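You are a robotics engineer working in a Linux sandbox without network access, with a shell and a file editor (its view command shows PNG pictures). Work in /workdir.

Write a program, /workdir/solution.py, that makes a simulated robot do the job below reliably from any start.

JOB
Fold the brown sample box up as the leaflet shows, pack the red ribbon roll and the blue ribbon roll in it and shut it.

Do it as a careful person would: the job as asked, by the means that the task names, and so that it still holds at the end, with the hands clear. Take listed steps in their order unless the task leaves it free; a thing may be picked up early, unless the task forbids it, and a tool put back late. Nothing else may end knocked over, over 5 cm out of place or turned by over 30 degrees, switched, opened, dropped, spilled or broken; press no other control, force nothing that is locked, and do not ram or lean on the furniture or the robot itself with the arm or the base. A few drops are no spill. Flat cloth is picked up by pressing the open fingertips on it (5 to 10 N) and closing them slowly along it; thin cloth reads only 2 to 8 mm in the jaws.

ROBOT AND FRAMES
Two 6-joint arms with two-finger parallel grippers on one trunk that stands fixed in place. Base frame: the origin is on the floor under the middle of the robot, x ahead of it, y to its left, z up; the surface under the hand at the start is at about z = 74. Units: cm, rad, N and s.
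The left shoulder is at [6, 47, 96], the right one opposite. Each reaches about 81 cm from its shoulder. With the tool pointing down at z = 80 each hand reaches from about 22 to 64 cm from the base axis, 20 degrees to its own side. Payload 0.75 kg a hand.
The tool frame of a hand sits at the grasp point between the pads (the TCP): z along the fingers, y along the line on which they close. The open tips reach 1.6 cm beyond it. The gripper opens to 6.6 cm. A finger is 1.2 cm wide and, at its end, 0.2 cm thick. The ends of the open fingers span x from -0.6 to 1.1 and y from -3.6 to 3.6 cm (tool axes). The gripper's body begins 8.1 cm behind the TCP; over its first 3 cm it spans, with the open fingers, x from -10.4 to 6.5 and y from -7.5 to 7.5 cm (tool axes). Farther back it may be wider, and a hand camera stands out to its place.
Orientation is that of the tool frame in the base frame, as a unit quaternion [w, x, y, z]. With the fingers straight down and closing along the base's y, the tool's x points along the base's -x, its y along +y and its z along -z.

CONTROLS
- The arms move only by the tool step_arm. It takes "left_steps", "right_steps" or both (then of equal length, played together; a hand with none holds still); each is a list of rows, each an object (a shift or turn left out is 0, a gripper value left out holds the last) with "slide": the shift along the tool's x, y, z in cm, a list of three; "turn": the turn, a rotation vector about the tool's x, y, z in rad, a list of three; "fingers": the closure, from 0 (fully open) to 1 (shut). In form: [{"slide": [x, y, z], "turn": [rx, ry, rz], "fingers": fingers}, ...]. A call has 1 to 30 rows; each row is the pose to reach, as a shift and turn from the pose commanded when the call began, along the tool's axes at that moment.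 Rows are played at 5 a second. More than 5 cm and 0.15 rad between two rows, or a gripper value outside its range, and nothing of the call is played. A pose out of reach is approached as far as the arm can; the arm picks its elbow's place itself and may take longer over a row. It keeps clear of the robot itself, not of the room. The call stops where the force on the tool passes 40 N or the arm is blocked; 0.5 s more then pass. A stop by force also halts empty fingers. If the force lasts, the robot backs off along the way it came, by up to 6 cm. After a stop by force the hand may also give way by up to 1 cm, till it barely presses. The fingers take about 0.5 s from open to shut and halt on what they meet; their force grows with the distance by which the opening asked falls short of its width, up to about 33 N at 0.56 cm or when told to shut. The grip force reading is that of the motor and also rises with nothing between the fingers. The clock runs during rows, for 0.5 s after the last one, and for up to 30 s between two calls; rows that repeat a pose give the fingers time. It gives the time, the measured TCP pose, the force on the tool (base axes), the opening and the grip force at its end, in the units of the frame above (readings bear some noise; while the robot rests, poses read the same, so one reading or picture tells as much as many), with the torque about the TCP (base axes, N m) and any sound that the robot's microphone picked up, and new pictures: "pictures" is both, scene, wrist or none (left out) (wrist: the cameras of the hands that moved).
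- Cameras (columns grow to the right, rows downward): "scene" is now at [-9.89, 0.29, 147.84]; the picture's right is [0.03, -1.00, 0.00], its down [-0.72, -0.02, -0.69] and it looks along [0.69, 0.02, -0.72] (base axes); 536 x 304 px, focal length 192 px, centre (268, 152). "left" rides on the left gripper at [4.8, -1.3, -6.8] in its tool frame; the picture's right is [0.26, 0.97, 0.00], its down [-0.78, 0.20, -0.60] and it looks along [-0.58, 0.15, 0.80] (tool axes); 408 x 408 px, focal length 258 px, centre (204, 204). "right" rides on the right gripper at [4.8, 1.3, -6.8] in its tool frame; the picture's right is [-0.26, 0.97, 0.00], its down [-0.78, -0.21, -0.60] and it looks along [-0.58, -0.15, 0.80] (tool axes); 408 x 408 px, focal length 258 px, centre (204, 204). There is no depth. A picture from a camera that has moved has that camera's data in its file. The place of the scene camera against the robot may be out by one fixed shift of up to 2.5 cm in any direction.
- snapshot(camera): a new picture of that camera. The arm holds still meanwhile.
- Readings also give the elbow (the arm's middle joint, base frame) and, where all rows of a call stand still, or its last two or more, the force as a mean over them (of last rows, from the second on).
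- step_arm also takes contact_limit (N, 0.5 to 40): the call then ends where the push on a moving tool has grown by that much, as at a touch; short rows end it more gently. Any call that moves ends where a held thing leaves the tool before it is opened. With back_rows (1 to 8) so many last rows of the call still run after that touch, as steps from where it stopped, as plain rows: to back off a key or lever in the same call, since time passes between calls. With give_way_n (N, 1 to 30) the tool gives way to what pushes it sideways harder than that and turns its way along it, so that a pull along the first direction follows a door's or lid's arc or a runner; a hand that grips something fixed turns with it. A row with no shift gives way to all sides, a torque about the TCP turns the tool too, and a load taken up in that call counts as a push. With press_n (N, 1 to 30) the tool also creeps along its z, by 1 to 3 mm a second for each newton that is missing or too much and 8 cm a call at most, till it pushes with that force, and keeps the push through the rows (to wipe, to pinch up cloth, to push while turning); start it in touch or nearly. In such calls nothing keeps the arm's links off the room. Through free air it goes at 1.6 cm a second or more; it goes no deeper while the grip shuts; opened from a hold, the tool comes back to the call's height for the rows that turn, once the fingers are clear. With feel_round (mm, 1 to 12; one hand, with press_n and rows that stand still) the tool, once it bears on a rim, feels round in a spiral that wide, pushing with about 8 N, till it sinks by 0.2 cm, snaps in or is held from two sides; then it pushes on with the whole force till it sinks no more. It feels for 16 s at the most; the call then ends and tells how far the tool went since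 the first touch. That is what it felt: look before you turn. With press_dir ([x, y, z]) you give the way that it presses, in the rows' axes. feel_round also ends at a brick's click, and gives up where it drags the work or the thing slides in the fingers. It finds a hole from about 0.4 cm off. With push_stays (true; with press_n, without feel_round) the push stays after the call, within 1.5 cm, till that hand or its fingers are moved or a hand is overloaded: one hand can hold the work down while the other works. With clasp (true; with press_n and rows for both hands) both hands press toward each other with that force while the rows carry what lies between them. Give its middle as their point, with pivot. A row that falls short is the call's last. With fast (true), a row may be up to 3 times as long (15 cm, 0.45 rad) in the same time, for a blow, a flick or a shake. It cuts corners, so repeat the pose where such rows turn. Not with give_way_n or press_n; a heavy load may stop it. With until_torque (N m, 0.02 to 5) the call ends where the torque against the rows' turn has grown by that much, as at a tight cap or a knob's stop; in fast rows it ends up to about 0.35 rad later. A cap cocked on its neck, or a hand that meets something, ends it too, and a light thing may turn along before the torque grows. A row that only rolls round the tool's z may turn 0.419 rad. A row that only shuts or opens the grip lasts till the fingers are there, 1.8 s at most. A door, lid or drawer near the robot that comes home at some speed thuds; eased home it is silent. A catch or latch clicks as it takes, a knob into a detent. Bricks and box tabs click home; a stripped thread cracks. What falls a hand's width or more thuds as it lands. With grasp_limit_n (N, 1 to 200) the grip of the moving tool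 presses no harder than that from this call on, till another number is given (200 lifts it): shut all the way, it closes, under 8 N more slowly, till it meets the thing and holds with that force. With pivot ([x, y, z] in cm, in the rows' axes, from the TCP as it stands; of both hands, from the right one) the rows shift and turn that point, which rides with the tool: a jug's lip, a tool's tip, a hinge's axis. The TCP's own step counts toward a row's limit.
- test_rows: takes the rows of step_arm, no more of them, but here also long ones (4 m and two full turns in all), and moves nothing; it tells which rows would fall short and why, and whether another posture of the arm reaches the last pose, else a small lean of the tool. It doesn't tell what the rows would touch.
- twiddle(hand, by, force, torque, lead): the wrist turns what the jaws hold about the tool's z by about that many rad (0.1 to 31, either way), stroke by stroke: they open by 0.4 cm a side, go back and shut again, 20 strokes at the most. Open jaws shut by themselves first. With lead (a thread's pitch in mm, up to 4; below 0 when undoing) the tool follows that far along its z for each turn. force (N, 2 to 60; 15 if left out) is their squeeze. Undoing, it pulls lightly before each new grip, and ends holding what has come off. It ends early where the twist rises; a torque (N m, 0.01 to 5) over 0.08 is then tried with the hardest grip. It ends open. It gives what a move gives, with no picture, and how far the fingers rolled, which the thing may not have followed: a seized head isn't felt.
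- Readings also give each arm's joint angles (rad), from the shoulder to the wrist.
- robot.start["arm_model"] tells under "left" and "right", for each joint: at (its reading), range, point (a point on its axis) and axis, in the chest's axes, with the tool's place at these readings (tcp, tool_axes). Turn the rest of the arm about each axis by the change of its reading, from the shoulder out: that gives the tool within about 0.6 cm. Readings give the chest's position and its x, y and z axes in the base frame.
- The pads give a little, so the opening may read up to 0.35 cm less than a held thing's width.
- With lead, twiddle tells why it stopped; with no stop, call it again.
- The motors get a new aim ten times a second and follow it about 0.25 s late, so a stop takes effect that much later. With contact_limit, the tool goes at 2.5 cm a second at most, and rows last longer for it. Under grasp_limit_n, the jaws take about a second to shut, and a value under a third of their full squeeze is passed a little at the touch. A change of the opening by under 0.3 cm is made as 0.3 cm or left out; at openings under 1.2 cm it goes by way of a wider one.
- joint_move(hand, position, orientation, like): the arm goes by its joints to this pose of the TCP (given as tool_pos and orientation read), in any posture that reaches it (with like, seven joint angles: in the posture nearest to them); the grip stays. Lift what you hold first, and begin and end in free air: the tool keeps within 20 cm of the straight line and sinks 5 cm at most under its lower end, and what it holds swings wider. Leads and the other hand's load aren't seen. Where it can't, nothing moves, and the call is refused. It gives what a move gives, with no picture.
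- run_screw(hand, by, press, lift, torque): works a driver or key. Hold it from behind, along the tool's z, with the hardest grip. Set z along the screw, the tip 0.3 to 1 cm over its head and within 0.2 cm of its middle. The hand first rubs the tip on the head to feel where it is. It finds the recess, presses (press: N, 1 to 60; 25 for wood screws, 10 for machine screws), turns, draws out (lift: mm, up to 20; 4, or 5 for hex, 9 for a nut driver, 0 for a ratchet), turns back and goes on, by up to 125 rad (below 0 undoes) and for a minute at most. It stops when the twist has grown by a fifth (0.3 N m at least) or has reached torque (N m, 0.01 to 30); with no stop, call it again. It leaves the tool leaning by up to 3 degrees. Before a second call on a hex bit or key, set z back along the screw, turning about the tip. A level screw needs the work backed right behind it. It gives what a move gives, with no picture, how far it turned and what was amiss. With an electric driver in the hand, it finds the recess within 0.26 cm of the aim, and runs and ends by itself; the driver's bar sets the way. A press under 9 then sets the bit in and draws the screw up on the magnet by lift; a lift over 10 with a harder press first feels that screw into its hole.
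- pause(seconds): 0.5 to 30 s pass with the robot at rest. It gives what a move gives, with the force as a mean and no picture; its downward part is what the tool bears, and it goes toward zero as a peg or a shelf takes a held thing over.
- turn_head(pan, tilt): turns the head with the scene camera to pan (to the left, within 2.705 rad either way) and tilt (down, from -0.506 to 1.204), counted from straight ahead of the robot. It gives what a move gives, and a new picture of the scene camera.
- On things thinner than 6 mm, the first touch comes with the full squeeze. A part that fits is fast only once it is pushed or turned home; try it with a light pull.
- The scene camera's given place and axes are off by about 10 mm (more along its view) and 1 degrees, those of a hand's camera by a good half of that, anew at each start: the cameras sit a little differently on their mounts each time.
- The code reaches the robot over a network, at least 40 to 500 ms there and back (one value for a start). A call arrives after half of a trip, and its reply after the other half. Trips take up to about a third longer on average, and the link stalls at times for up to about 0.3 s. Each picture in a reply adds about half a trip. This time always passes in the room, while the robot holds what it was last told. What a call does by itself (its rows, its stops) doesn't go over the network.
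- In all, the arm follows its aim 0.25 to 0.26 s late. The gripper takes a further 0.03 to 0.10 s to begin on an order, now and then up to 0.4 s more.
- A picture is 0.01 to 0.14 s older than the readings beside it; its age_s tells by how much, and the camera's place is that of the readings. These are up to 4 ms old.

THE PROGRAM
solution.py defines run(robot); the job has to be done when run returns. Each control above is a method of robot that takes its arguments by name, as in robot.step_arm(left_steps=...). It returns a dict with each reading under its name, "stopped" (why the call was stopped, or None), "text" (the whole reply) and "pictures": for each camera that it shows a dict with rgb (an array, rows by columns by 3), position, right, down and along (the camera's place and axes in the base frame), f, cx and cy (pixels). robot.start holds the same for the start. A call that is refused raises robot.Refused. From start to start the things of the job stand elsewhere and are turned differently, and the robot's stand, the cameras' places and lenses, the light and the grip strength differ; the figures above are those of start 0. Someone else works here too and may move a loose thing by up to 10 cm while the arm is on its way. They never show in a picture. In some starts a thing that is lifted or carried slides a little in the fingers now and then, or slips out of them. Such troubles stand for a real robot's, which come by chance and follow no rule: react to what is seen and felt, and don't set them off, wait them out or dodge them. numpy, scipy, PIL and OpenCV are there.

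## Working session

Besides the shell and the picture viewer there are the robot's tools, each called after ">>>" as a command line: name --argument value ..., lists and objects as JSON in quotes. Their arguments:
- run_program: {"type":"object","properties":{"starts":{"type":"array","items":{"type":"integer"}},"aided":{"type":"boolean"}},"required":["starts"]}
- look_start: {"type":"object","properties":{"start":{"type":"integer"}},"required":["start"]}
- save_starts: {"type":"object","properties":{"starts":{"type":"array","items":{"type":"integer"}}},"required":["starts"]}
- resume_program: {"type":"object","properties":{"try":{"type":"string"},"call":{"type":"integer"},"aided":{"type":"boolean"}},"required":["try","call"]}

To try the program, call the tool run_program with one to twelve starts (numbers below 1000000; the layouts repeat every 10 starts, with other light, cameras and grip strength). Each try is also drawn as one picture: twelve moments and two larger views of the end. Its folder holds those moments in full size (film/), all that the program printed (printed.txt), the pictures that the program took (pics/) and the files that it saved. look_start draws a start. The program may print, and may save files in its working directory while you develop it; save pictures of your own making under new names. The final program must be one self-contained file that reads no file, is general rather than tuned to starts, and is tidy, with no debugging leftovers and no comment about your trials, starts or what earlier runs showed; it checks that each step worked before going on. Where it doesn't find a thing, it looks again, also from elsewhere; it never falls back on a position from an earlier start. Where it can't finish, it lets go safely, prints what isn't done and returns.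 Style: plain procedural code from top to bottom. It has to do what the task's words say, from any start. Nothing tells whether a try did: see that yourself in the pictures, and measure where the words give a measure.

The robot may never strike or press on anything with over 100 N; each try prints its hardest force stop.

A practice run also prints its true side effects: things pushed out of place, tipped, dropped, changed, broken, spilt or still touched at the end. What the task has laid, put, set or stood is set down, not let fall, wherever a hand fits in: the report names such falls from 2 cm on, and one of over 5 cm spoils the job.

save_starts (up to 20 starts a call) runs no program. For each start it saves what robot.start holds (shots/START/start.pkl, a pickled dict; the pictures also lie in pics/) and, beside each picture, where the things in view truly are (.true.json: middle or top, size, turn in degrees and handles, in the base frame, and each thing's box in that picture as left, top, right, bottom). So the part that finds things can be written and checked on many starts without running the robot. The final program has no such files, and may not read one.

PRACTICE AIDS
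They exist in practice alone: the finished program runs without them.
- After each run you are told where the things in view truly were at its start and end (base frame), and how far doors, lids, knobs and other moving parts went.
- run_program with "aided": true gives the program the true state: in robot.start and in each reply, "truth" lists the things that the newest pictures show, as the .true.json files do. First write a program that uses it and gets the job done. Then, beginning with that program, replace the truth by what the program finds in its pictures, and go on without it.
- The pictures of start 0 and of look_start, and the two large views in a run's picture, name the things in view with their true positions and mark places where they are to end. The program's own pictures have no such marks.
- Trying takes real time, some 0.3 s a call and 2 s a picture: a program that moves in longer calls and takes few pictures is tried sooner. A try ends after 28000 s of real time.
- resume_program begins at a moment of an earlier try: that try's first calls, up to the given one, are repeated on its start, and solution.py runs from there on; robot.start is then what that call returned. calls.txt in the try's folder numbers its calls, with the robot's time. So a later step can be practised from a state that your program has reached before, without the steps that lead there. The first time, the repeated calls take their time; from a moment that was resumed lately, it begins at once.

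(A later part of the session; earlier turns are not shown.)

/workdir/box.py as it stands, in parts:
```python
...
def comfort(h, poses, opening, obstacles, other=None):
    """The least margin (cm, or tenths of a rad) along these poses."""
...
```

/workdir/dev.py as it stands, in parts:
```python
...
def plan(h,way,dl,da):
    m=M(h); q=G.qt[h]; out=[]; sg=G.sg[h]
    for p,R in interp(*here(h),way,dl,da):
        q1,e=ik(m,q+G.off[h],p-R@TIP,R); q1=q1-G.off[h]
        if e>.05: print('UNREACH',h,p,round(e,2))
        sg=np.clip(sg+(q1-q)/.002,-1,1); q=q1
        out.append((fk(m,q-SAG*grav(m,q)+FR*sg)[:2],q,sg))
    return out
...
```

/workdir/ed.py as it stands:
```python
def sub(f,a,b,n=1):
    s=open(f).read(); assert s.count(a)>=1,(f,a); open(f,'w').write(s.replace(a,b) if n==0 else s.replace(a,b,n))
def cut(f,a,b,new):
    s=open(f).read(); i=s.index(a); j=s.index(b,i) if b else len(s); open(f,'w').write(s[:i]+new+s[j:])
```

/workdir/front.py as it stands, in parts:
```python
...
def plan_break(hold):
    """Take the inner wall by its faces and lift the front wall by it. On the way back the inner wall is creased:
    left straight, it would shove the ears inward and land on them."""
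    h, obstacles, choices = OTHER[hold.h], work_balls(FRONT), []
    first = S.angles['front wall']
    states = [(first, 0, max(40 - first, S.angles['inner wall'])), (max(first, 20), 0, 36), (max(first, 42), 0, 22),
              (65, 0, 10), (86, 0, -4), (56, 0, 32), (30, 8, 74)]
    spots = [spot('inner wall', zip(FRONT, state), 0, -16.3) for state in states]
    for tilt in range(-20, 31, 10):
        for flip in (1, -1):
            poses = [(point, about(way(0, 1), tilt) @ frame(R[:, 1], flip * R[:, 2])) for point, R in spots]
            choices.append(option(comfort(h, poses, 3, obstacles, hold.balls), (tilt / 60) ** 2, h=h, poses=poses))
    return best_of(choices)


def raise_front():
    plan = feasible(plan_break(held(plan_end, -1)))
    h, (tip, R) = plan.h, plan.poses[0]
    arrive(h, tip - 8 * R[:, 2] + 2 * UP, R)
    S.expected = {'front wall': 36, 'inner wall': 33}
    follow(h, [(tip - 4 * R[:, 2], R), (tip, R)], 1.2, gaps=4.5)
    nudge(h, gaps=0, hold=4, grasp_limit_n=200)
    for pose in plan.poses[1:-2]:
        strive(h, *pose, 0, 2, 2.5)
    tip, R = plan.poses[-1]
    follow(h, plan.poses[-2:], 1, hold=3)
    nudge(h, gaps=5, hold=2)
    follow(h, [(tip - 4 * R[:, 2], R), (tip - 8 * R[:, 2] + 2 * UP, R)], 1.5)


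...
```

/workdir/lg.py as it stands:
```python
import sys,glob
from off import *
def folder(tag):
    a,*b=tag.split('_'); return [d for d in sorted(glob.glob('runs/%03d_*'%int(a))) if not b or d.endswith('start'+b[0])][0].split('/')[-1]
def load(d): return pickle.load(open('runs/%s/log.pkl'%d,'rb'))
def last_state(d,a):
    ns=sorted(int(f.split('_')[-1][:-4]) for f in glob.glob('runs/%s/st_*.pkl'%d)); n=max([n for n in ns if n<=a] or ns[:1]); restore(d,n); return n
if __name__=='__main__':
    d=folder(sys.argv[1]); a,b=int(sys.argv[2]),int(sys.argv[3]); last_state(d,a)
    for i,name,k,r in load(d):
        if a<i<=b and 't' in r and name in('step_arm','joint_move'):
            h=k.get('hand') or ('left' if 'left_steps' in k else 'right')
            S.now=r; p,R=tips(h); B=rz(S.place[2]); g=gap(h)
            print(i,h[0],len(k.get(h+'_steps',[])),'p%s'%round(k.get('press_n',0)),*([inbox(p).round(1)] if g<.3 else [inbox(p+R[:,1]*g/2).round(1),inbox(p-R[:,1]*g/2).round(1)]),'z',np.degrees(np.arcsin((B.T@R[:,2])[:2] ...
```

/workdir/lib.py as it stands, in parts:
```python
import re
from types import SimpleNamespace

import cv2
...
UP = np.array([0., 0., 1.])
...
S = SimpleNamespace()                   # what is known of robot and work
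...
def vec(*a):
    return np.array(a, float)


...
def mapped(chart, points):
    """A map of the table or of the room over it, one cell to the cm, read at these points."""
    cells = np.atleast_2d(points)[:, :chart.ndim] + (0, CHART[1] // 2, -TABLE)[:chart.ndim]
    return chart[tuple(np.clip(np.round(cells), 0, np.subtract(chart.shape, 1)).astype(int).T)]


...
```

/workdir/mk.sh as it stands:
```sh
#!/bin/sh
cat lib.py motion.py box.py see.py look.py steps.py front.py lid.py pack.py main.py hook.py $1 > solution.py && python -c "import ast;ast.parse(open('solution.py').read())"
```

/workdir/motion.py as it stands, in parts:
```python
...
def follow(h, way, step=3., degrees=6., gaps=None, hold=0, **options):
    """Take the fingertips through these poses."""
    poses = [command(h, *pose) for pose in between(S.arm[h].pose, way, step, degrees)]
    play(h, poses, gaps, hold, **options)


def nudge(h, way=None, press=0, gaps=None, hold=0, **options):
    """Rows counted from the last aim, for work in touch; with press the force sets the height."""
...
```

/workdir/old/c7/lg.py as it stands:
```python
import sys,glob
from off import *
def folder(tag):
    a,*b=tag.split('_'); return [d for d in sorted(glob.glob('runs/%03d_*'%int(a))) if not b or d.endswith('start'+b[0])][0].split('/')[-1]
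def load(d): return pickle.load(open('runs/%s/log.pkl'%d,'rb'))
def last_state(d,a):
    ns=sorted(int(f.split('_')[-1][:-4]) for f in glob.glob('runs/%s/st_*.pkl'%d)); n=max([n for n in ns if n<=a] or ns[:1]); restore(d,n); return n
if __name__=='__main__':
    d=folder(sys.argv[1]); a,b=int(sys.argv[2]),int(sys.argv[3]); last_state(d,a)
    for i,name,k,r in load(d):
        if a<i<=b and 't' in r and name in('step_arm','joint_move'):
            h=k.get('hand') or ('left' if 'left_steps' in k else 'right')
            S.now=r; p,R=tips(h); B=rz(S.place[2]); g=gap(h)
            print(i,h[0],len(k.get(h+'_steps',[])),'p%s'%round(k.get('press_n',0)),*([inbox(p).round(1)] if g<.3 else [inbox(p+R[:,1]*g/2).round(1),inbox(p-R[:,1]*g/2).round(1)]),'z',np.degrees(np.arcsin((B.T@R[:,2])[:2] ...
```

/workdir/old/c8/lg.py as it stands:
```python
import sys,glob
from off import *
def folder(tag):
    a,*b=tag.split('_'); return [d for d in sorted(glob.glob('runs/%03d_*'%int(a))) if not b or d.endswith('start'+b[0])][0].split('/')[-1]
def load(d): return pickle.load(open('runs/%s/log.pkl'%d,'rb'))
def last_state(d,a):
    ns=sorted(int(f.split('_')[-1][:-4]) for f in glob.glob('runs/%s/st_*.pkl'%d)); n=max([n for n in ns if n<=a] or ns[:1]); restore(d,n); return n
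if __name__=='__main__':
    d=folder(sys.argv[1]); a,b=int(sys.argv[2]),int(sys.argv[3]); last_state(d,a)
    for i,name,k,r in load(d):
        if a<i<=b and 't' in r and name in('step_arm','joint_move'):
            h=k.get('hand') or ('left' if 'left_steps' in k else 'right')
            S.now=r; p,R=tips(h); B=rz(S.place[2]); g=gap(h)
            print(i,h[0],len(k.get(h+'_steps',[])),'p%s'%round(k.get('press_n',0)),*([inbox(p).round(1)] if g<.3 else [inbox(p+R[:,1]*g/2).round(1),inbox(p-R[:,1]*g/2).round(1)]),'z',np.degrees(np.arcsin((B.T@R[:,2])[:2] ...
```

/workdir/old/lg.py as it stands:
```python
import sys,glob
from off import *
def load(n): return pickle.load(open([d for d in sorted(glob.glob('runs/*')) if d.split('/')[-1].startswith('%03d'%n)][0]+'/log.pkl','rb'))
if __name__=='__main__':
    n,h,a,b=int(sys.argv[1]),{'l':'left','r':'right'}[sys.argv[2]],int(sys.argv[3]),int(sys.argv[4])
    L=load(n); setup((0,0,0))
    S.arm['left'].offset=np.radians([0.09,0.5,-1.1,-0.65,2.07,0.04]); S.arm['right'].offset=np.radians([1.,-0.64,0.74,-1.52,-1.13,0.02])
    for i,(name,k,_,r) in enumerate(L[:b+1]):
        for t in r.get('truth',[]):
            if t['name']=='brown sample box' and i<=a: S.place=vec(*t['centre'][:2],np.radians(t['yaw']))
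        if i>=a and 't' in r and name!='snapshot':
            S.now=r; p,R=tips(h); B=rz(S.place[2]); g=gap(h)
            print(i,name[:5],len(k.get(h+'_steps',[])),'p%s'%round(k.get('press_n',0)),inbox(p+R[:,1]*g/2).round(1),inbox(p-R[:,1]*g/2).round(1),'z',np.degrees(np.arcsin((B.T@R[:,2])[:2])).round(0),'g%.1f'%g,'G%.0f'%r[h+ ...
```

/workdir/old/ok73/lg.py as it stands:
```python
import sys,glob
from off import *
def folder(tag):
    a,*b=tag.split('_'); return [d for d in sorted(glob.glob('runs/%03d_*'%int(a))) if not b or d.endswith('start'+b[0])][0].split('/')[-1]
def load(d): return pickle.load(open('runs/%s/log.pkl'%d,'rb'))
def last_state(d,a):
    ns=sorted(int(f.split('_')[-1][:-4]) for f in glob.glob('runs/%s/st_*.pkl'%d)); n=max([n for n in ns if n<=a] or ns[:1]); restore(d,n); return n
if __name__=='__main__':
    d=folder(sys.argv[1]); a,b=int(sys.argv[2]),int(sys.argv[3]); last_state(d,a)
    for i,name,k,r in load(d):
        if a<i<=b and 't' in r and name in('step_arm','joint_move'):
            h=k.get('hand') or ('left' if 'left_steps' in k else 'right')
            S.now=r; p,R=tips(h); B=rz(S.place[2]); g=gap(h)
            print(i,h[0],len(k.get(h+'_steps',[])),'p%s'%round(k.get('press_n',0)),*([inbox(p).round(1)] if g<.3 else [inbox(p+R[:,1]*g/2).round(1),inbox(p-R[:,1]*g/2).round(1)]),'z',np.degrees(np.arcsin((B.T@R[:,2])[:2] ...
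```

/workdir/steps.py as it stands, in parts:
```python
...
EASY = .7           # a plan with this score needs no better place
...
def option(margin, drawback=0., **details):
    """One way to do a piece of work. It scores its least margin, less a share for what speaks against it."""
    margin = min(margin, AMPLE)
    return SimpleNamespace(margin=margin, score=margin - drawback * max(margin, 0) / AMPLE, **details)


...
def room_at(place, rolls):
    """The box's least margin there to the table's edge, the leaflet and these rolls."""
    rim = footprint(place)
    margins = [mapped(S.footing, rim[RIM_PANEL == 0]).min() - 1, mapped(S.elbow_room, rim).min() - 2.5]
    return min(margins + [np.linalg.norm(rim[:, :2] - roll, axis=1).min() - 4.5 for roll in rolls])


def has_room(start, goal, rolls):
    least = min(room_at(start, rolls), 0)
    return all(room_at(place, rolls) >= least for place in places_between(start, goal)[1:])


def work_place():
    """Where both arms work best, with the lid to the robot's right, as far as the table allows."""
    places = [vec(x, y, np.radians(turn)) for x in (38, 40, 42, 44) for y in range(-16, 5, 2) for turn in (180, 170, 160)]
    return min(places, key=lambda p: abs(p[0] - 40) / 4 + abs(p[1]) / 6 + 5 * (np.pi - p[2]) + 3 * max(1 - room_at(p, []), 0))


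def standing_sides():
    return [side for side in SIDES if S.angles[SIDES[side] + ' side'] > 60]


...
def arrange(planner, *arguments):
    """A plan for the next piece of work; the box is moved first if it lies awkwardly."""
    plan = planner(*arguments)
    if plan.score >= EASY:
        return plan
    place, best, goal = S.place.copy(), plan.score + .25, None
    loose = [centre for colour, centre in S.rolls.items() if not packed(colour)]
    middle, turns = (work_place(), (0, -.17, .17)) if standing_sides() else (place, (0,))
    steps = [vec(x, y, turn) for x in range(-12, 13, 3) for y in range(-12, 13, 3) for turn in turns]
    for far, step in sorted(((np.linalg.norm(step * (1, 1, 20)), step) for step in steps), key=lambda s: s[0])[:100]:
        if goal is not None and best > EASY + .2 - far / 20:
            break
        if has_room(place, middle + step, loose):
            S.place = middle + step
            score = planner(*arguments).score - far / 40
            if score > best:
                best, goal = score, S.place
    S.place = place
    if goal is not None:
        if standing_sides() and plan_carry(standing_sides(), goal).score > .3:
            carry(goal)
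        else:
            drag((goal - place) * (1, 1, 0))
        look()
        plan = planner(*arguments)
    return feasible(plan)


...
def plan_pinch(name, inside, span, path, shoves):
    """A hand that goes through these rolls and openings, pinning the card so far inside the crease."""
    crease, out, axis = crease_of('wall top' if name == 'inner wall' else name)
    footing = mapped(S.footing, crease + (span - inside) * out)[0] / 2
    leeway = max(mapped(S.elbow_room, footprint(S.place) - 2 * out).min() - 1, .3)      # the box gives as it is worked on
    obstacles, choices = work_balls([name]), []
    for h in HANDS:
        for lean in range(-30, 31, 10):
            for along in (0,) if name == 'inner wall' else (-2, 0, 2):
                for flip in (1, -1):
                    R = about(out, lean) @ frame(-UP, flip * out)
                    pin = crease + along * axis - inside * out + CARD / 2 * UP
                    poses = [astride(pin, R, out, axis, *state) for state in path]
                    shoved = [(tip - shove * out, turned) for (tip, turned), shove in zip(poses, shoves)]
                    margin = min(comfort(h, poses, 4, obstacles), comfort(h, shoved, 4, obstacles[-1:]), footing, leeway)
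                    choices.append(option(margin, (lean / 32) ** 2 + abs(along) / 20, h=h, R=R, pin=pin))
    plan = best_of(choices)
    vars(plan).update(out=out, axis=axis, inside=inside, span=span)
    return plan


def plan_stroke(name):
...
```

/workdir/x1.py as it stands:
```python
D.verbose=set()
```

```bash
cd /workdir && cat > e3.py <<'E'
from ed import *
sub('front.py','''            choices.append(option(comfort(h, poses, 3, obstacles, hold.balls), (tilt / 60) ** 2, h=h, poses=poses))
''','''            tip, R = poses[-1]
            leave = [(tip - 3.3 * R[:, 2], R), (tip - 3.3 * R[:, 2] + 5 * UP, poses[-3][1])]
            margin = min(comfort(h, poses, 3, obstacles, hold.balls), comfort(h, leave, 3, obstacles) + 1)
            choices.append(option(margin, (tilt / 60) ** 2, h=h, poses=poses, leave=leave))
''')
sub('front.py','''    tip, R = plan.poses[-1]
    follow(h, plan.poses[-2:], 1, hold=3)
    nudge(h, gaps=5, hold=2)
    follow(h, [(tip - 4 * R[:, 2], R), (tip - 8 * R[:, 2] + 2 * UP, R)], 1.5)
''','''    follow(h, plan.poses[-2:], 1, hold=3)
    nudge(h, gaps=5, hold=2)
    follow(h, plan.leave, 1.5)
''')
sub('steps.py','''    footing = mapped(S.footing, crease + (span - inside) * out)[0] / 2
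''','''    footing = mapped(S.footing, crease)[0] / 2
''')
E
python3 e3.py && ./mk.sh x1.py && (timeout 560 python3 mock.py 0 6 8 10 16 2>&1 | tail; grep -h "score\|UPSET\|BAD\|BIG" /tmp/mock{0,6,8,10,16}.txt | cut -c1-150; cat /tmp/mock0.txt | cut -c1-100)
```

```text
0 ok t1326 calls 730 cpu 13
6 ok t1271 calls 703 cpu 11
8 ok t1235 calls 680 cpu 14
10 ok t1326 calls 730 cpu 11
16 ok t1282 calls 706 cpu 14
191   score 0.4 margin 0.4 right
217   score 0.4 margin 0.4 right
409 UPSET in roll_over ['g:2166', 'roll_over:1629']
163   score 0.0 margin 0.1 left
198   score 0.4 margin 0.5 left
381 UPSET in roll_over ['g:2166', 'roll_over:1629']
354 UPSET in roll_over ['g:2166', 'roll_over:1629']
191   score 0.4 margin 0.4 right
217   score 0.4 margin 0.4 right
409 UPSET in roll_over ['g:2166', 'roll_over:1629']
164   score 0.1 margin 0.1 right
384 UPSET in roll_over ['g:2166', 'roll_over:1629']
0 move_roll red
19 move_roll blue
37 stroke left side
63 stroke left side
79 stroke left side
95 bend left side 154
101   bent: want [25.3  2.4] got 26 r [-4.3  0.4  1.8] g2.4 [-1. -0. -0.] box  None
105 stroke right side
105 carry [40.   -8.    3.14]
140 stroke right side
156 stroke right side
172 bend right side 154
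178   bent: want [25.2  2.1] got 25 r [4.6 0.4 1.6] g2.1 [-1.  0. -0.] box  None
182 stroke inner wall
182 carry [ 34.   -14.     3.14]
191   score 0.4 margin 0.4 right
217 stroke inner wall
217   score 0.4 margin 0.4 right
233 carry [40.   -8.    3.14]
242 == fold_sides [40.  -8.   3.1]
242 fold_ear 1 1
267 fold_ear -1 1
285 fold_ear 1 -1
290 carry [40.   -8.    2.97]
323 fold_ear -1 -1
341 == fold_ears [40. -8.  3.]
341 raise_front
358 erect 1
366 erect -1
374 roll_over
409 UPSET in roll_over ['g:2166', 'roll_over:1629']
409 withdraw
417 == fold_front [40. -8.  3.]
417 stroke left lid wing
444 stroke left lid wing
461 stroke left lid wing
478 bend left lid wing 168
485   bent: want [14.1  2.1] got 14 r [-3.7 22.6  1.6] g2.1 [-1.  0. -0.] box  None
489 stroke right lid wing
516 stroke right lid wing
533 stroke right lid wing
550 bend right lid wing 168
557   bent: want [14.1  1.7] got 14 r [ 4.2 22.7  1.4] g1.7 [-1.  0. -0.] box  None
561 stroke lid flap
587 stroke lid flap
603 stroke lid flap
620 == fold_lid_edges [40. -8.  3.]
620 lift_lid
647 == fold_back_wall [40. -8.  3.]
647 move_roll red
665 move_roll blue
686 == pack_rolls [40. -8.  3.]
686 tuck_lid
720 press_lid
730 == shut_box [40. -8.  3.]
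730 calibrated miss 0.13 [0. 0. 0. 0. 0. 0.] [0. 0. 0. 0. 0. 0.]
```

```bash
cd /workdir && cat > t7.py <<'E'
from lg import *
d=folder(sys.argv[1]); last_state(d,int(sys.argv[2])); p0=S.place.copy(); print(p0,S.rolls,work_place())
for turn in (135,150,165,180,195):
    print('turn',turn)
    for x in range(49,27,-3):
        s=''
        for y in range(4,-24,-3):
            S.place=vec(x,y,np.radians(turn))
            if room_at(S.place,[])<0: s+='    .'; continue
            p=plan_stroke('inner wall'); s+=' %s%3.0f'%(p.h[0],10*max(p.score,-9))
        print(x,s)
E
python3 t7.py 77_40 400; grep -n "inner wall" -A2 runs/077_start40/dev.txt | head -20 | cut -c1-150
```

```text
[43.2  -4.8   2.99] {'red': array([54.67, 16.3 ]), 'blue': array([ 62.19, -23.74])} [40.   -8.    3.14]
turn 135
49  l -1 l -1 l -1 l -1 l -3 l-90 l-90 l-90 l-90    .
46  l 11 l  5 l -1 l -1 l -1 l-10 l-15 l-90 l-90 l-90
43     . l 11 l  3 l -1 l -1 l -1 l -3 l-14 l-90 l-90
40     .    . l 11 l -1 l -1 l -1 l -7 l -5 l-90 r  3
37     .    .    . l  6 l -1 l -1 l -5 l -2 r  2 r 11
34     .    .    .    . l -1 l -1 l  0 r  3 r 10 r 11
31     .    .    .    .    .    .    .    .    .    .
28     .    .    .    .    .    .    .    .    .    .
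turn 150
49  l  4 l -1 l -1 l  0 l -7 l -9 l-90    .    .    .
46     . l  2 l -1 l  1 l -1 l-90 l -6    .    .    .
43     .    . l  1 l  4 l  1 l-11 l-90 l -8    .    .
40     .    .    . l  9 l  1 l -1 l-90 l-90 r  1    .
37     .    .    .    . l  4 l  1 l -6 r -1 r  1 r 14
34     .    .    .    .    . l  1 l -5 r  8 r 14 r 14
31     .    .    .    .    .    .    .    .    . r 14
28     .    .    .    .    .    .    .    .    .    .
turn 165
49  l 11 l  5 l  1 l -8 l-12    .    .    .    .    .
46     . l 11 l  2 l  1 l-90 l -5    .    .    .    .
43     .    . l  8 l  1 l -4 l-90    .    .    .    .
40     .    .    . l  3 l  1 l-90 r -8    .    .    .
37     .    .    .    . l  1 l -8 r  1 r  2    .    .
34     .    .    .    .    . l -2 r  1 r 10 r  4    .
31     .    .    .    .    .    . r  4 r 14 r 14 r 14
28     .    .    .    .    .    .    .    .    .    .
turn 180
49     . l  1 l -2    .    .    .    .    .    .    .
46     .    . l  1 l-20    .    .    .    .    .    .
43     .    .    . l -4 l-90    .    .    .    .    .
40     .    .    .    . l-90    .    .    .    .    .
37     .    .    .    .    . r -8    .    .    .    .
34     .    .    .    .    .    . r  4    .    .    .
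31     .    .    .    .    .    .    . r  4    .    .
28     .    .    .    .    .    .    .    .    .    .
turn 195
49  l -5 l -8    .    .    .    .    .    .    .    .
46     . l -5 l-90    .    .    .    .    .    .    .
43     .    . l -5 r-14    .    .    .    .    .    .
40     .    .    . r -5    .    .    .    .    .    .
37     .    .    .    . r -5    .    .    .    .    .
34     .    .    .    .    . l -5    .    .    .    .
31     .    .    .    .    .    .    .    .    .    .
28     .    .    .    .    .    .    .    .    .    .
30:368 stroke inner wall
31-368 carry [43.   -5.    2.97]
32-381 look t562 (43.2 -4.8 171) e(-0.0 -0.2 -1) RS=82 cpu1
--
38:408 stroke inner wall
39-408 carry [43.   -5.    2.97]
40-421 look t622 (43.0 -4.8 171) e(-0.1 -0.3 -0) cpu1
--
46:441 stroke inner wall
47-441 carry [43.   -5.    2.97]
48-454 look t674 (43.1 -4.7 171) e(-0.0 -0.2 -0) cpu2
```

```bash
cd /workdir && cat > e4.py <<'E'
from ed import *
cut('steps.py',"    middle, turns = (work_place()","    S.place = place\n",'''    middle, turns = (work_place(), (0, -.17, .17, -.35, .35)) if standing_sides() else (place, (0,))
    steps = [vec(x, y, turn) for x in range(-12, 13, 3) for y in range(-12, 13, 3) for turn in turns]
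    steps = sorted(((np.linalg.norm(step * (1, 1, 20)), step) for step in steps), key=lambda s: s[0])
    for far, step in islice((s for s in steps if has_room(place, middle + s[1], loose)), 120):
        if goal is not None and best > EASY + .2 - far / 20:
            break
        S.place = middle + step
        score = planner(*arguments).score - far / 40
        if score > best:
            best, goal = score, S.place
''')
sub('lib.py',"import re\n","import re\nfrom itertools import islice\n")
E
python3 e4.py && ./mk.sh x1.py && (timeout 560 python3 mock.py 0 6 16 3 7 2>&1 | tail; grep "score\|UPSET\|BAD\|BIG\|carry\|arrange" /tmp/mock{0,6,16,3,7}.txt | cut -c1-150)
```

```text
0 ok t1343 calls 738 cpu 14
6 ok t1253 calls 694 cpu 9
16 ok t1280 calls 706 cpu 13
3 ok t1219 calls 672 cpu 16
7 ok t1252 calls 689 cpu 13
/tmp/mock0.txt:105 carry [40.   -8.    3.14]
/tmp/mock0.txt:182 carry [40.   -5.    2.79]
/tmp/mock0.txt:190   score 0.6 margin 0.8 left
/tmp/mock0.txt:216 carry [ 34.   -17.     2.97]
/tmp/mock0.txt:241 carry [40.   -8.    3.14]
/tmp/mock0.txt:298 carry [40.   -8.    2.97]
/tmp/mock0.txt:417 UPSET in roll_over ['g:2167', 'roll_over:1630']
/tmp/mock6.txt:155 carry [ 36.   -18.     2.79]
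/tmp/mock6.txt:205 carry [42.   -6.    3.14]
/tmp/mock6.txt:372 UPSET in roll_over ['g:2167', 'roll_over:1630']
/tmp/mock16.txt:155 carry [34.   -9.    2.62]
/tmp/mock16.txt:164   score 0.5 margin 0.7 left
/tmp/mock16.txt:190 carry [37.   -6.    2.62]
/tmp/mock16.txt:214 carry [40.   -6.    2.97]
/tmp/mock16.txt:384 UPSET in roll_over ['g:2167', 'roll_over:1630']
/tmp/mock3.txt:179 carry [40.    0.    3.14]
/tmp/mock3.txt:346 UPSET in roll_over ['g:2167', 'roll_over:1630']
/tmp/mock3.txt:557 carry [40.    0.    3.31]
/tmp/mock7.txt:127 carry [37.   -3.    3.14]
/tmp/mock7.txt:188 carry [40.    0.    3.14]
/tmp/mock7.txt:244 carry [37.    0.    3.14]
/tmp/mock7.txt:363 UPSET in roll_over ['g:2167', 'roll_over:1630']
/tmp/mock7.txt:574 carry [40.    0.    3.31]
```

```bash
cd /workdir && mkdir -p old/r78 && cp lib.py motion.py box.py see.py look.py steps.py front.py lid.py pack.py main.py hook.py old/r78/
```

```text
(no output)
```

>>> run_program --starts '[56,57,60,66,47,50,51,52,53,54,55,58]' --aided true

```text
start 56: the program ran to its end; ended at 2045 s after 1279 calls; force stops 3, the hardest at 40 N; side effects: none; picture: runs/078_start56/film.png
truly, at the start (base frame, cm): brown sample box middle [41.6, -20.1, 74.1], turned 130.0 degrees; ribbon roll middle [46.8, 2.8, 74.9], turned -171.0 degrees; brown sample box inside top [41.5, -20.2, 74.3], turned 130.0 degrees; ribbon roll middle [61.0, -5.5, 74.9], turned -121.0 degrees; brown sample box left back ear middle [40.1, -34.6, 74.1], turned to 0.0 degrees (shut 90.0, open 0.0); brown sample box back wall middle [33.5, -27.0, 74.1], turned to -0.0 degrees (shut 90.0, open 0.0); brown sample box left side middle [48.1, -27.8, 74.1], turned to -0.0 degrees (shut 90.0, open 0.0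); brown sample box left lid wing middle [31.5, -40.6, 74.1], turned to 0.0 degrees (shut 90.0, open 0.0); brown sample box lid middle [25.8, -33.5, 74.1], turned to 0.0 degrees (shut 90.0, open 0.0); brown sample box right front ear middle [43.2, -5.4, 74.1], turned to -0.0 degrees (shut 90.0, open 0.0); brown sample box right back ear middle [27.0, -19.2, 74.1], turned to 0.0 degrees (shut 90.0, open 0.0); brown sample box right side middle [35.0, -12.4, 74.1], turned to -0.0 degrees (shut 90.0, open 0.0); brown sample box left front ear middle [56.3, -20.8, 74.1], turned to -0.0 degrees (shut 90.0, open 0.0); box leaflet middle [61.7, -45.5, 87.3], turned -145.0 degrees; brown sample box front wall middle [49.7, -13.2, 74.1], turned to -0.0 degrees (shut 90.0, open 0.0); brown sample box right lid wing middle [19.7, -26.8, 74.1], turned to 0.0 degrees (shut 90.0, open 0.0)
truly, at the end (base frame, cm): brown sample box back wall middle [37.4, -15.2, 76.6], turned to 88.7 degrees (shut 90.0, open 0.0); box leaflet middle [61.7, -45.5, 87.3], turned -145.0 degrees; brown sample box lid middle [37.1, -7.6, 78.9], turned to 92.4 degrees (shut 90.0, open 0.0); brown sample box wall top middle [36.8, 0.8, 79.1], turned to 79.4 degrees (shut 90.0, open 0.0); brown sample box front wall middle [36.8, 1.1, 76.6], turned to 89.5 degrees (shut 90.0, open 0.0); brown sample box right side middle [29.4, -7.3, 76.6], turned to 89.3 degrees (shut 90.0, open 0.0); brown sample box left side middle [44.8, -6.8, 76.6], turned to 89.3 degrees (shut 90.0, open 0.0)
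truly, parts that move: brown sample box left back ear turns from 90 (shut) to 0 (open) degrees: 0 at the start, -16.5 to 153.2 on the way, 89.5 at the end; brown sample box back wall turns from 90 (shut) to 0 (open) degrees: -0 at the start, -1.4 to 90.5 on the way, 88.7 at the end; brown sample box left side turns from 90 (shut) to 0 (open) degrees: -0 at the start, -0 to 142.1 on the way, 89.3 at the end; brown sample box left lid wing turns from 90 (shut) to 0 (open) degrees: 0 at the start, 0 to 164.7 on the way, 92.7 at the end; brown sample box lid turns from 90 (shut) to 0 (open) degrees: 0 at the start, -0.7 to 92.4 on the way, 92.4 at the end; brown sample box right front ear turns from 90 (shut) to 0 (open) degrees: -0 at the start, -24.1 to 162.7 on the way, 89.6 at the end; brown sample box right back ear turns from 90 (shut) to 0 (open) degrees: 0 at the start, -24 to 152.9 on the way, 89.5 at the end; brown sample box right side turns from 90 (shut) to 0 (open) degrees: -0 at the start, -0 to 145.1 on the way, 89.3 at the end
The box is folded, packed and shut.

start 57: the program ran to its end; ended at 2169 s after 1330 calls; force stops 5, the hardest at 40 N; side effects: none; picture: runs/078_start57/film.png
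truly, at the start (base frame, cm): brown sample box middle [44.5, -2.0, 74.1], turned -150.0 degrees; ribbon roll middle [39.6, 32.3, 74.9], turned -113.0 degrees; brown sample box inside top [44.6, -2.1, 74.3], turned -150.0 degrees; ribbon roll middle [56.7, 32.9, 74.9], turned -120.0 degrees; brown sample box right side middle [35.8, -7.1, 74.1], turned to -0.0 degrees (shut 90.0, open 0.0); brown sample box right front ear middle [30.4, 2.2, 74.1], turned to -0.0 degrees (shut 90.0, open 0.0); brown sample box right back ear middle [41.1, -16.2, 74.1], turned to 0.0 degrees (shut 90.0, open 0.0); brown sample box front wall middle [39.2, 7.2, 74.1], turned to -0.0 degrees (shut 90.0, open 0.0); brown sample box wall top middle [37.8, 9.6, 74.1], turned to -0.0 degrees (shut 90.0, open 0.0); brown sample box back wall middle [49.9, -11.2, 74.1], turned to -0.0 degrees (shut 90.0, open 0.0); brown sample box inner wall middle [36.4, 12.0, 74.1], turned to 0.0 degrees (shut 90.0, open 0.0); brown sample box left side middle [53.3, 3.1, 74.1], turned to -0.0 degrees (shut 90.0, open 0.0); brown sample box left front ear middle [47.9, 12.4, 74.1], turned to -0.0 degrees (shut 90.0, open 0.0); brown sample box right lid wing middle [47.3, -24.8, 74.1], turned to 0.0 degrees (shut 90.0, open 0.0); brown sample box left back ear middle [58.6, -6.0, 74.1], turned to 0.0 degrees (shut 90.0, open 0.0); brown sample box lid middle [55.0, -19.9, 74.1], turned to 0.0 degrees (shut 90.0, open 0.0)
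truly, at the end (base frame, cm): brown sample box middle [40.1, -2.5, 74.1], turned -180.0 degrees; brown sample box wall top middle [40.1, 5.4, 79.1], turned to 83.2 degrees (shut 90.0, open 0.0); brown sample box right front ear middle [35.3, 5.3, 76.6], turned to 89.6 degrees (shut 90.0, open 0.0); brown sample box front wall middle [40.1, 5.7, 76.6], turned to 89.5 degrees (shut 90.0, open 0.0); brown sample box right back ear middle [35.3, -10.4, 76.6], turned to 89.6 degrees (shut 90.0, open 0.0); brown sample box inner wall middle [40.1, 5.0, 76.7], turned to 95.9 degrees (shut 90.0, open 0.0); brown sample box back wall middle [40.2, -10.8, 76.6], turned to 87.5 degrees (shut 90.0, open 0.0); brown sample box lid middle [40.2, -3.2, 78.9], turned to 93.2 degrees (shut 90.0, open 0.0); brown sample box right side middle [32.5, -2.6, 76.6], turned to 89.3 degrees (shut 90.0, open 0.0); brown sample box right lid wing middle [33.1, -3.0, 77.1], turned to 95.0 degrees (shut 90.0, open 0.0); brown sample box left side middle [47.8, -2.4, 76.6], turned to 89.3 degrees (shut 90.0, open 0.0)
truly, parts that move: brown sample box right side turns from 90 (shut) to 0 (open) degrees: -0 at the start, -0 to 142.2 on the way, 89.3 at the end; brown sample box right front ear turns from 90 (shut) to 0 (open) degrees: -0 at the start, -16.7 to 169.8 on the way, 89.6 at the end; brown sample box right back ear turns from 90 (shut) to 0 (open) degrees: 0 at the start, -16.6 to 156.4 on the way, 89.6 at the end; brown sample box front wall turns from 90 (shut) to 0 (open) degrees: -0 at the start, -0.3 to 92.6 on the way, 89.5 at the end; brown sample box wall top turns from 90 (shut) to 0 (open) degrees: -0 at the start, -3.3 to 93.9 on the way, 83.2 at the end; brown sample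 box back wall turns from 90 (shut) to 0 (open) degrees: -0 at the start, -1.3 to 90.5 on the way, 87.5 at the end; brown sample box inner wall turns from 90 (shut) to 0 (open) degrees: 0 at the start, -0.1 to 128.2 on the way, 95.9 at the end; brown sample box left side turns from 90 (shut) to 0 (open) degrees: -0 at the start, -0 to 136.5 on the way, 89.3 at the end
The box is folded, packed and shut.

start 60: the program ran to its end; ended at 2131 s after 1293 calls; force stops 1, the hardest at 40 N; side effects: none; picture: runs/078_start60/film.png
truly, at the start (base frame, cm): brown sample box middle [32.7, -18.6, 74.1], turned 151.0 degrees; ribbon roll middle [52.2, 0.3, 74.9], turned -117.0 degrees; brown sample box inside top [32.6, -18.7, 74.3], turned 151.0 degrees; ribbon roll middle [56.9, -10.1, 74.9], turned -171.0 degrees; brown sample box left back ear middle [36.4, -32.7, 74.1], turned to 0.0 degrees (shut 90.0, open 0.0); brown sample box left side middle [41.5, -23.5, 74.1], turned to -0.0 degrees (shut 90.0, open 0.0); box leaflet middle [60.8, -47.5, 87.3], turned -147.0 degrees; brown sample box right front ear middle [29.0, -4.3, 74.1], turned to -0.0 degrees (shut 90.0, open 0.0); brown sample box back wall middle [27.5, -27.9, 74.1], turned to -0.0 degrees (shut 90.0, open 0.0); brown sample box left lid wing middle [30.5, -41.4, 74.1], turned to 0.0 degrees (shut 90.0, open 0.0); brown sample box left front ear middle [46.7, -14.1, 74.1], turned to -0.0 degrees (shut 90.0, open 0.0); brown sample box inner wall middle [40.5, -4.4, 74.1], turned to 0.0 degrees (shut 90.0, open 0.0); brown sample box wall top middle [39.2, -6.8, 74.1], turned to -0.0 degrees (shut 90.0, open 0.0); brown sample box front wall middle [37.8, -9.3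, 74.1], turned to -0.0 degrees (shut 90.0, open 0.0); brown sample box right side middle [23.8, -13.7, 74.1], turned to -0.0 degrees (shut 90.0, open 0.0); brown sample box lid middle [22.7, -36.7, 74.1], turned to 0.0 degrees (shut 90.0, open 0.0)
truly, at the end (base frame, cm): brown sample box back wall middle [38.6, -15.5, 76.6], turned to 87.5 degrees (shut 90.0, open 0.0); box leaflet middle [60.8, -47.5, 87.3], turned -147.0 degrees; brown sample box lid middle [39.7, -8.0, 78.9], turned to 93.3 degrees (shut 90.0, open 0.0); brown sample box right lid wing middle [32.8, -6.7, 77.0], turned to 95.8 degrees (shut 90.0, open 0.0); brown sample box wall top middle [40.9, 0.4, 79.1], turned to 79.9 degrees (shut 90.0, open 0.0); brown sample box right side middle [32.2, -6.2, 76.6], turned to 89.4 degrees (shut 90.0, open 0.0); brown sample box front wall middle [41.0, 0.7, 76.6], turned to 89.5 degrees (shut 90.0, open 0.0); brown sample box left side middle [47.4, -8.5, 76.6], turned to 89.4 degrees (shut 90.0, open 0.0)
truly, parts that move: brown sample box left back ear turns from 90 (shut) to 0 (open) degrees: 0 at the start, -14 to 154.1 on the way, 89.4 at the end; brown sample box left side turns from 90 (shut) to 0 (open) degrees: -0 at the start, -0 to 141.3 on the way, 89.4 at the end; brown sample box right front ear turns from 90 (shut) to 0 (open) degrees: -0 at the start, -30 to 161.6 on the way, 89.6 at the end; brown sample box back wall turns from 90 (shut) to 0 (open) degrees: -0 at the start, -0.9 to 90.5 on the way, 87.5 at the end; brown sample box left lid wing turns from 90 (shut) to 0 (open) degrees: 0 at the start, 0 to 167.5 on the way, 96.4 at the end; brown sample box left front ear turns from 90 (shut) to 0 (open) degrees: -0 at the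 start, -14 to 160.7 on the way, 89.6 at the end; brown sample box inner wall turns from 90 (shut) to 0 (open) degrees: 0 at the start, -3.1 to 123.4 on the way, 99.1 at the end; brown sample box wall top turns from 90 (shut) to 0 (open) degrees: -0 at the start, -4.3 to 92.3 on the way, 79.9 at the end
The box is folded, packed and shut.

start 66: the program ran to its end; ended at 2209 s after 1308 calls; force stops 2, the hardest at 40 N; side effects: none; picture: runs/078_start66/film.png
truly, at the start (base frame, cm): brown sample box middle [41.6, -20.1, 74.1], turned 130.0 degrees; ribbon roll middle [46.8, 2.8, 74.9], turned -171.0 degrees; brown sample box inside top [41.5, -20.2, 74.3], turned 130.0 degrees; ribbon roll middle [61.0, -5.5, 74.9], turned -121.0 degrees; brown sample box right front ear middle [43.2, -5.4, 74.1], turned to -0.0 degrees (shut 90.0, open 0.0); brown sample box left back ear middle [40.1, -34.6, 74.1], turned to 0.0 degrees (shut 90.0, open 0.0); brown sample box back wall middle [33.5, -27.0, 74.1], turned to -0.0 degrees (shut 90.0, open 0.0); brown sample box right side middle [35.0, -12.4, 74.1], turned to -0.0 degrees (shut 90.0, open 0.0); brown sample box left side middle [48.1, -27.8, 74.1], turned to -0.0 degrees (shut 90.0, open 0.0); brown sample box left lid wing middle [31.5, -40.6, 74.1], turned to 0.0 degrees (shut 90.0, open 0.0); brown sample box lid middle [25.8, -33.5, 74.1], turned to 0.0 degrees (shut 90.0, open 0.0); brown sample box right back ear middle [27.0, -19.2, 74.1], turned to 0.0 degrees (shut 90.0, open 0.0); box leaflet middle [61.7, -45.5, 87.3], turned -145.0 degrees; brown sample box front wall middle [49.7, -13.2, 74.1], turned to -0.0 degrees (shut 90.0, open 0.0); brown sample box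 right lid wing middle [19.7, -26.8, 74.1], turned to 0.0 degrees (shut 90.0, open 0.0); brown sample box wall top middle [51.8, -11.4, 74.1], turned to -0.0 degrees (shut 90.0, open 0.0)
truly, at the end (base frame, cm): brown sample box back wall middle [38.5, -15.4, 76.6], turned to 87.6 degrees (shut 90.0, open 0.0); box leaflet middle [61.7, -45.5, 87.3], turned -145.0 degrees; brown sample box lid middle [39.7, -7.9, 78.8], turned to 94.1 degrees (shut 90.0, open 0.0); brown sample box wall top middle [41.1, 0.5, 79.1], turned to 79.0 degrees (shut 90.0, open 0.0); brown sample box right lid wing middle [32.8, -6.5, 76.9], turned to 95.3 degrees (shut 90.0, open 0.0); brown sample box front wall middle [41.1, 0.8, 76.6], turned to 89.5 degrees (shut 90.0, open 0.0); brown sample box right side middle [32.2, -6.0, 76.6], turned to 89.5 degrees (shut 90.0, open 0.0); brown sample box inner wall middle [41.0, 0.1, 76.8], turned to 100.0 degrees (shut 90.0, open 0.0); brown sample box left side middle [47.4, -8.5, 76.6], turned to 89.5 degrees (shut 90.0, open 0.0)
truly, parts that move: brown sample box right front ear turns from 90 (shut) to 0 (open) degrees: -0 at the start, -20.3 to 167.5 on the way, 89.6 at the end; brown sample box left back ear turns from 90 (shut) to 0 (open) degrees: 0 at the start, -16.9 to 149.6 on the way, 89.7 at the end; brown sample box back wall turns from 90 (shut) to 0 (open) degrees: -0 at the start, -1.9 to 90.5 on the way, 87.6 at the end; brown sample box right side turns from 90 (shut) to 0 (open) degrees: -0 at the start, -0 to 143.6 on the way, 89.5 at the end; brown sample box left side turns from 90 (shut) to 0 (open) degrees: -0 at the start, -0 to 142.4 on the way, 89.5 at the end; brown sample box left lid wing turns from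 90 (shut) to 0 (open) degrees: 0 at the start, 0 to 164.3 on the way, 93.1 at the end; brown sample box lid turns from 90 (shut) to 0 (open) degrees: 0 at the start, -0.9 to 94.1 on the way, 94.1 at the end; brown sample box right back ear turns from 90 (shut) to 0 (open) degrees: 0 at the start, -20.3 to 154.6 on the way, 89.7 at the end
The box is folded, packed and shut.

start 47: the program ran to its end; ended at 1816 s after 1059 calls; force stops 1, the hardest at 40 N; side effects: none; picture: runs/078_start47/film.png
truly, at the start (base frame, cm): brown sample box middle [44.5, -2.0, 74.1], turned -150.0 degrees; ribbon roll middle [39.6, 32.3, 74.9], turned -113.0 degrees; brown sample box inside top [44.6, -2.2, 74.3], turned -150.0 degrees; ribbon roll middle [56.7, 32.9, 74.9], turned -120.0 degrees; brown sample box right side middle [35.8, -7.1, 74.1], turned to -0.0 degrees (shut 90.0, open 0.0); brown sample box right front ear middle [30.4, 2.2, 74.1], turned to -0.0 degrees (shut 90.0, open 0.0); brown sample box front wall middle [39.2, 7.2, 74.1], turned to -0.0 degrees (shut 90.0, open 0.0); brown sample box wall top middle [37.8, 9.6, 74.1], turned to -0.0 degrees (shut 90.0, open 0.0); brown sample box right back ear middle [41.1, -16.2, 74.1], turned to 0.0 degrees (shut 90.0, open 0.0); brown sample box inner wall middle [36.4, 12.0, 74.1], turned to 0.0 degrees (shut 90.0, open 0.0); brown sample box back wall middle [49.9, -11.2, 74.1], turned to -0.0 degrees (shut 90.0, open 0.0); brown sample box left side middle [53.3, 3.1, 74.1], turned to -0.0 degrees (shut 90.0, open 0.0); brown sample box left front ear middle [47.9, 12.4, 74.1], turned to -0.0 degrees (shut 90.0, open 0.0); brown sample box left back ear middle [58.6,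 -6.1, 74.1], turned to 0.0 degrees (shut 90.0, open 0.0); brown sample box right lid wing middle [47.3, -24.8, 74.1], turned to 0.0 degrees (shut 90.0, open 0.0); brown sample box lid middle [55.0, -19.9, 74.1], turned to 0.0 degrees (shut 90.0, open 0.0)
truly, at the end (base frame, cm): brown sample box wall top middle [38.6, 8.6, 79.1], turned to 84.2 degrees (shut 90.0, open 0.0); brown sample box front wall middle [38.6, 8.9, 76.6], turned to 89.4 degrees (shut 90.0, open 0.0); brown sample box inner wall middle [38.7, 8.2, 76.7], turned to 94.9 degrees (shut 90.0, open 0.0); brown sample box lid flap middle [38.8, 7.8, 76.6], turned to 85.7 degrees (shut 90.0, open 0.0); brown sample box lid middle [40.2, 0.2, 78.8], turned to 94.1 degrees (shut 90.0, open 0.0); brown sample box back wall middle [41.6, -7.2, 76.6], turned to 87.6 degrees (shut 90.0, open 0.0); brown sample box right side middle [32.5, -0.5, 76.6], turned to 89.5 degrees (shut 90.0, open 0.0); brown sample box right lid wing middle [33.2, -0.8, 76.9], turned to 94.4 degrees (shut 90.0, open 0.0); brown sample box left side middle [47.6, 2.3, 76.6], turned to 89.5 degrees (shut 90.0, open 0.0)
truly, parts that move: brown sample box right side turns from 90 (shut) to 0 (open) degrees: -0 at the start, -0 to 142 on the way, 89.5 at the end; brown sample box right front ear turns from 90 (shut) to 0 (open) degrees: -0 at the start, -16.1 to 168.5 on the way, 89.6 at the end; brown sample box front wall turns from 90 (shut) to 0 (open) degrees: -0 at the start, -0.2 to 92.4 on the way, 89.4 at the end; brown sample box wall top turns from 90 (shut) to 0 (open) degrees: -0 at the start, -3.3 to 93.9 on the way, 84.2 at the end; brown sample box right back ear turns from 90 (shut) to 0 (open) degrees: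 0 at the start, -16.1 to 157.4 on the way, 89.6 at the end; brown sample box inner wall turns from 90 (shut) to 0 (open) degrees: 0 at the start, -0.1 to 121.2 on the way, 94.9 at the end; brown sample box back wall turns from 90 (shut) to 0 (open) degrees: -0 at the start, -1.6 to 90.5 on the way, 87.6 at the end; brown sample box left side turns from 90 (shut) to 0 (open) degrees: -0 at the start, -0 to 140.5 on the way, 89.5 at the end
The box is folded, packed and shut.

start 50: the program ran to its end; ended at 1612 s after 1115 calls; force stops 0; side effects: none; picture: runs/078_start50/film.png
truly, at the start (base frame, cm): brown sample box middle [32.7, -18.6, 74.1], turned 151.0 degrees; ribbon roll middle [52.2, 0.3, 74.9], turned -117.0 degrees; brown sample box inside top [32.6, -18.7, 74.3], turned 151.0 degrees; ribbon roll middle [56.9, -10.1, 74.9], turned -171.0 degrees; box leaflet middle [60.8, -47.5, 87.3], turned -147.0 degrees; brown sample box left back ear middle [36.4, -32.7, 74.1], turned to 0.0 degrees (shut 90.0, open 0.0); brown sample box left side middle [41.5, -23.5, 74.1], turned to -0.0 degrees (shut 90.0, open 0.0); brown sample box right front ear middle [29.0, -4.3, 74.1], turned to -0.0 degrees (shut 90.0, open 0.0); brown sample box inner wall middle [40.5, -4.4, 74.1], turned to 0.0 degrees (shut 90.0, open 0.0); brown sample box left lid wing middle [30.5, -41.4, 74.1], turned to 0.0 degrees (shut 90.0, open 0.0); brown sample box wall top middle [39.2, -6.8, 74.1], turned to -0.0 degrees (shut 90.0, open 0.0); brown sample box front wall middle [37.8, -9.3, 74.1], turned to -0.0 degrees (shut 90.0, open 0.0); brown sample box back wall middle [27.5, -27.9, 74.1], turned to -0.0 degrees (shut 90.0, open 0.0);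 brown sample box left front ear middle [46.7, -14.1, 74.1], turned to -0.0 degrees (shut 90.0, open 0.0); brown sample box lid middle [22.7, -36.7, 74.1], turned to 0.0 degrees (shut 90.0, open 0.0); brown sample box right side middle [23.8, -13.7, 74.1], turned to -0.0 degrees (shut 90.0, open 0.0)
truly, at the end (base frame, cm): brown sample box middle [41.1, -5.1, 74.1], turned 167.0 degrees; ribbon roll middle [53.7, 16.5, 74.9], turned -71.0 degrees; brown sample box inside top [41.1, -5.2, 74.3], turned 167.0 degrees; ribbon roll middle [60.3, -23.4, 74.9], turned 144.0 degrees; brown sample box lid flap middle [34.2, -34.6, 74.2], turned to 0.1 degrees (shut 90.0, open 0.0); brown sample box lid middle [36.4, -25.3, 74.1], turned to -0.0 degrees (shut 90.0, open 0.0); brown sample box right lid wing middle [27.5, -23.5, 74.2], turned to 0.2 degrees (shut 90.0, open 0.0); brown sample box left lid wing middle [45.2, -27.6, 74.2], turned to 0.2 degrees (shut 90.0, open 0.0); brown sample box right back ear middle [33.9, -12.1, 77.0], turned to 75.9 degrees (shut 90.0, open 0.0); box leaflet middle [60.8, -47.5, 87.3], turned -147.0 degrees; brown sample box back wall middle [38.7, -15.4, 74.1], turned to 0.0 degrees (shut 90.0, open 0.0); brown sample box left back ear middle [44.4, -14.5, 77.0], turned to 77.6 degrees (shut 90.0, open 0.0); brown sample box wall top middle [44.0, 7.5, 76.1], turned to 45.3 degrees (shut 90.0, open 0.0); brown sample box inner wall middle [43.7, 5.8, 77.9], turned to 75.8 degrees (shut 90.0, open 0.0); brown sample box right front ear middle [37.9, 4.0, 77.0], turned to 84.1 degrees (shut 90.0, open 0.0); brown sample box front wall middle [43.5, 5.1, 75.0], turned to 19.5 degrees (shut 90.0, open 0.0)
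truly, parts that move: brown sample box left back ear turns from 90 (shut) to 0 (open) degrees: 0 at the start, -14.5 to 154.4 on the way, 77.6 at the end; brown sample box left side turns from 90 (shut) to 0 (open) degrees: -0 at the start, -0 to 141.5 on the way, 81.3 at the end; brown sample box right front ear turns from 90 (shut) to 0 (open) degrees: -0 at the start, -28.5 to 163.4 on the way, 84.1 at the end; brown sample box inner wall turns from 90 (shut) to 0 (open) degrees: 0 at the start, -0.4 to 135.1 on the way, 75.8 at the end; brown sample box left lid wing turns from 90 (shut) to 0 (open) degrees: 0 at the start, 0 to 0.2 on the way, 0.2 at the end; brown sample box wall top turns from 90 (shut) to 0 (open) degrees: -0 at the start, -3.2 to 76.7 on the way, 45.3 at the end; brown sample box front wall turns from 90 (shut) to 0 (open) degrees: -0 at the start, -0.3 to 91.8 on the way, 19.5 at the end; brown sample box back wall turns from 90 (shut) to 0 (open) degrees: -0 at the start, -1.4 to 0.8 on the way, 0 at the end
Stopped: the inner wall is not latched - not done: fold front, fold lid edges, fold back wall, pack rolls, shut box

start 51: the program ran to its end; ended at 1807 s after 1215 calls; force stops 0; side effects: none; picture: runs/078_start51/film.png
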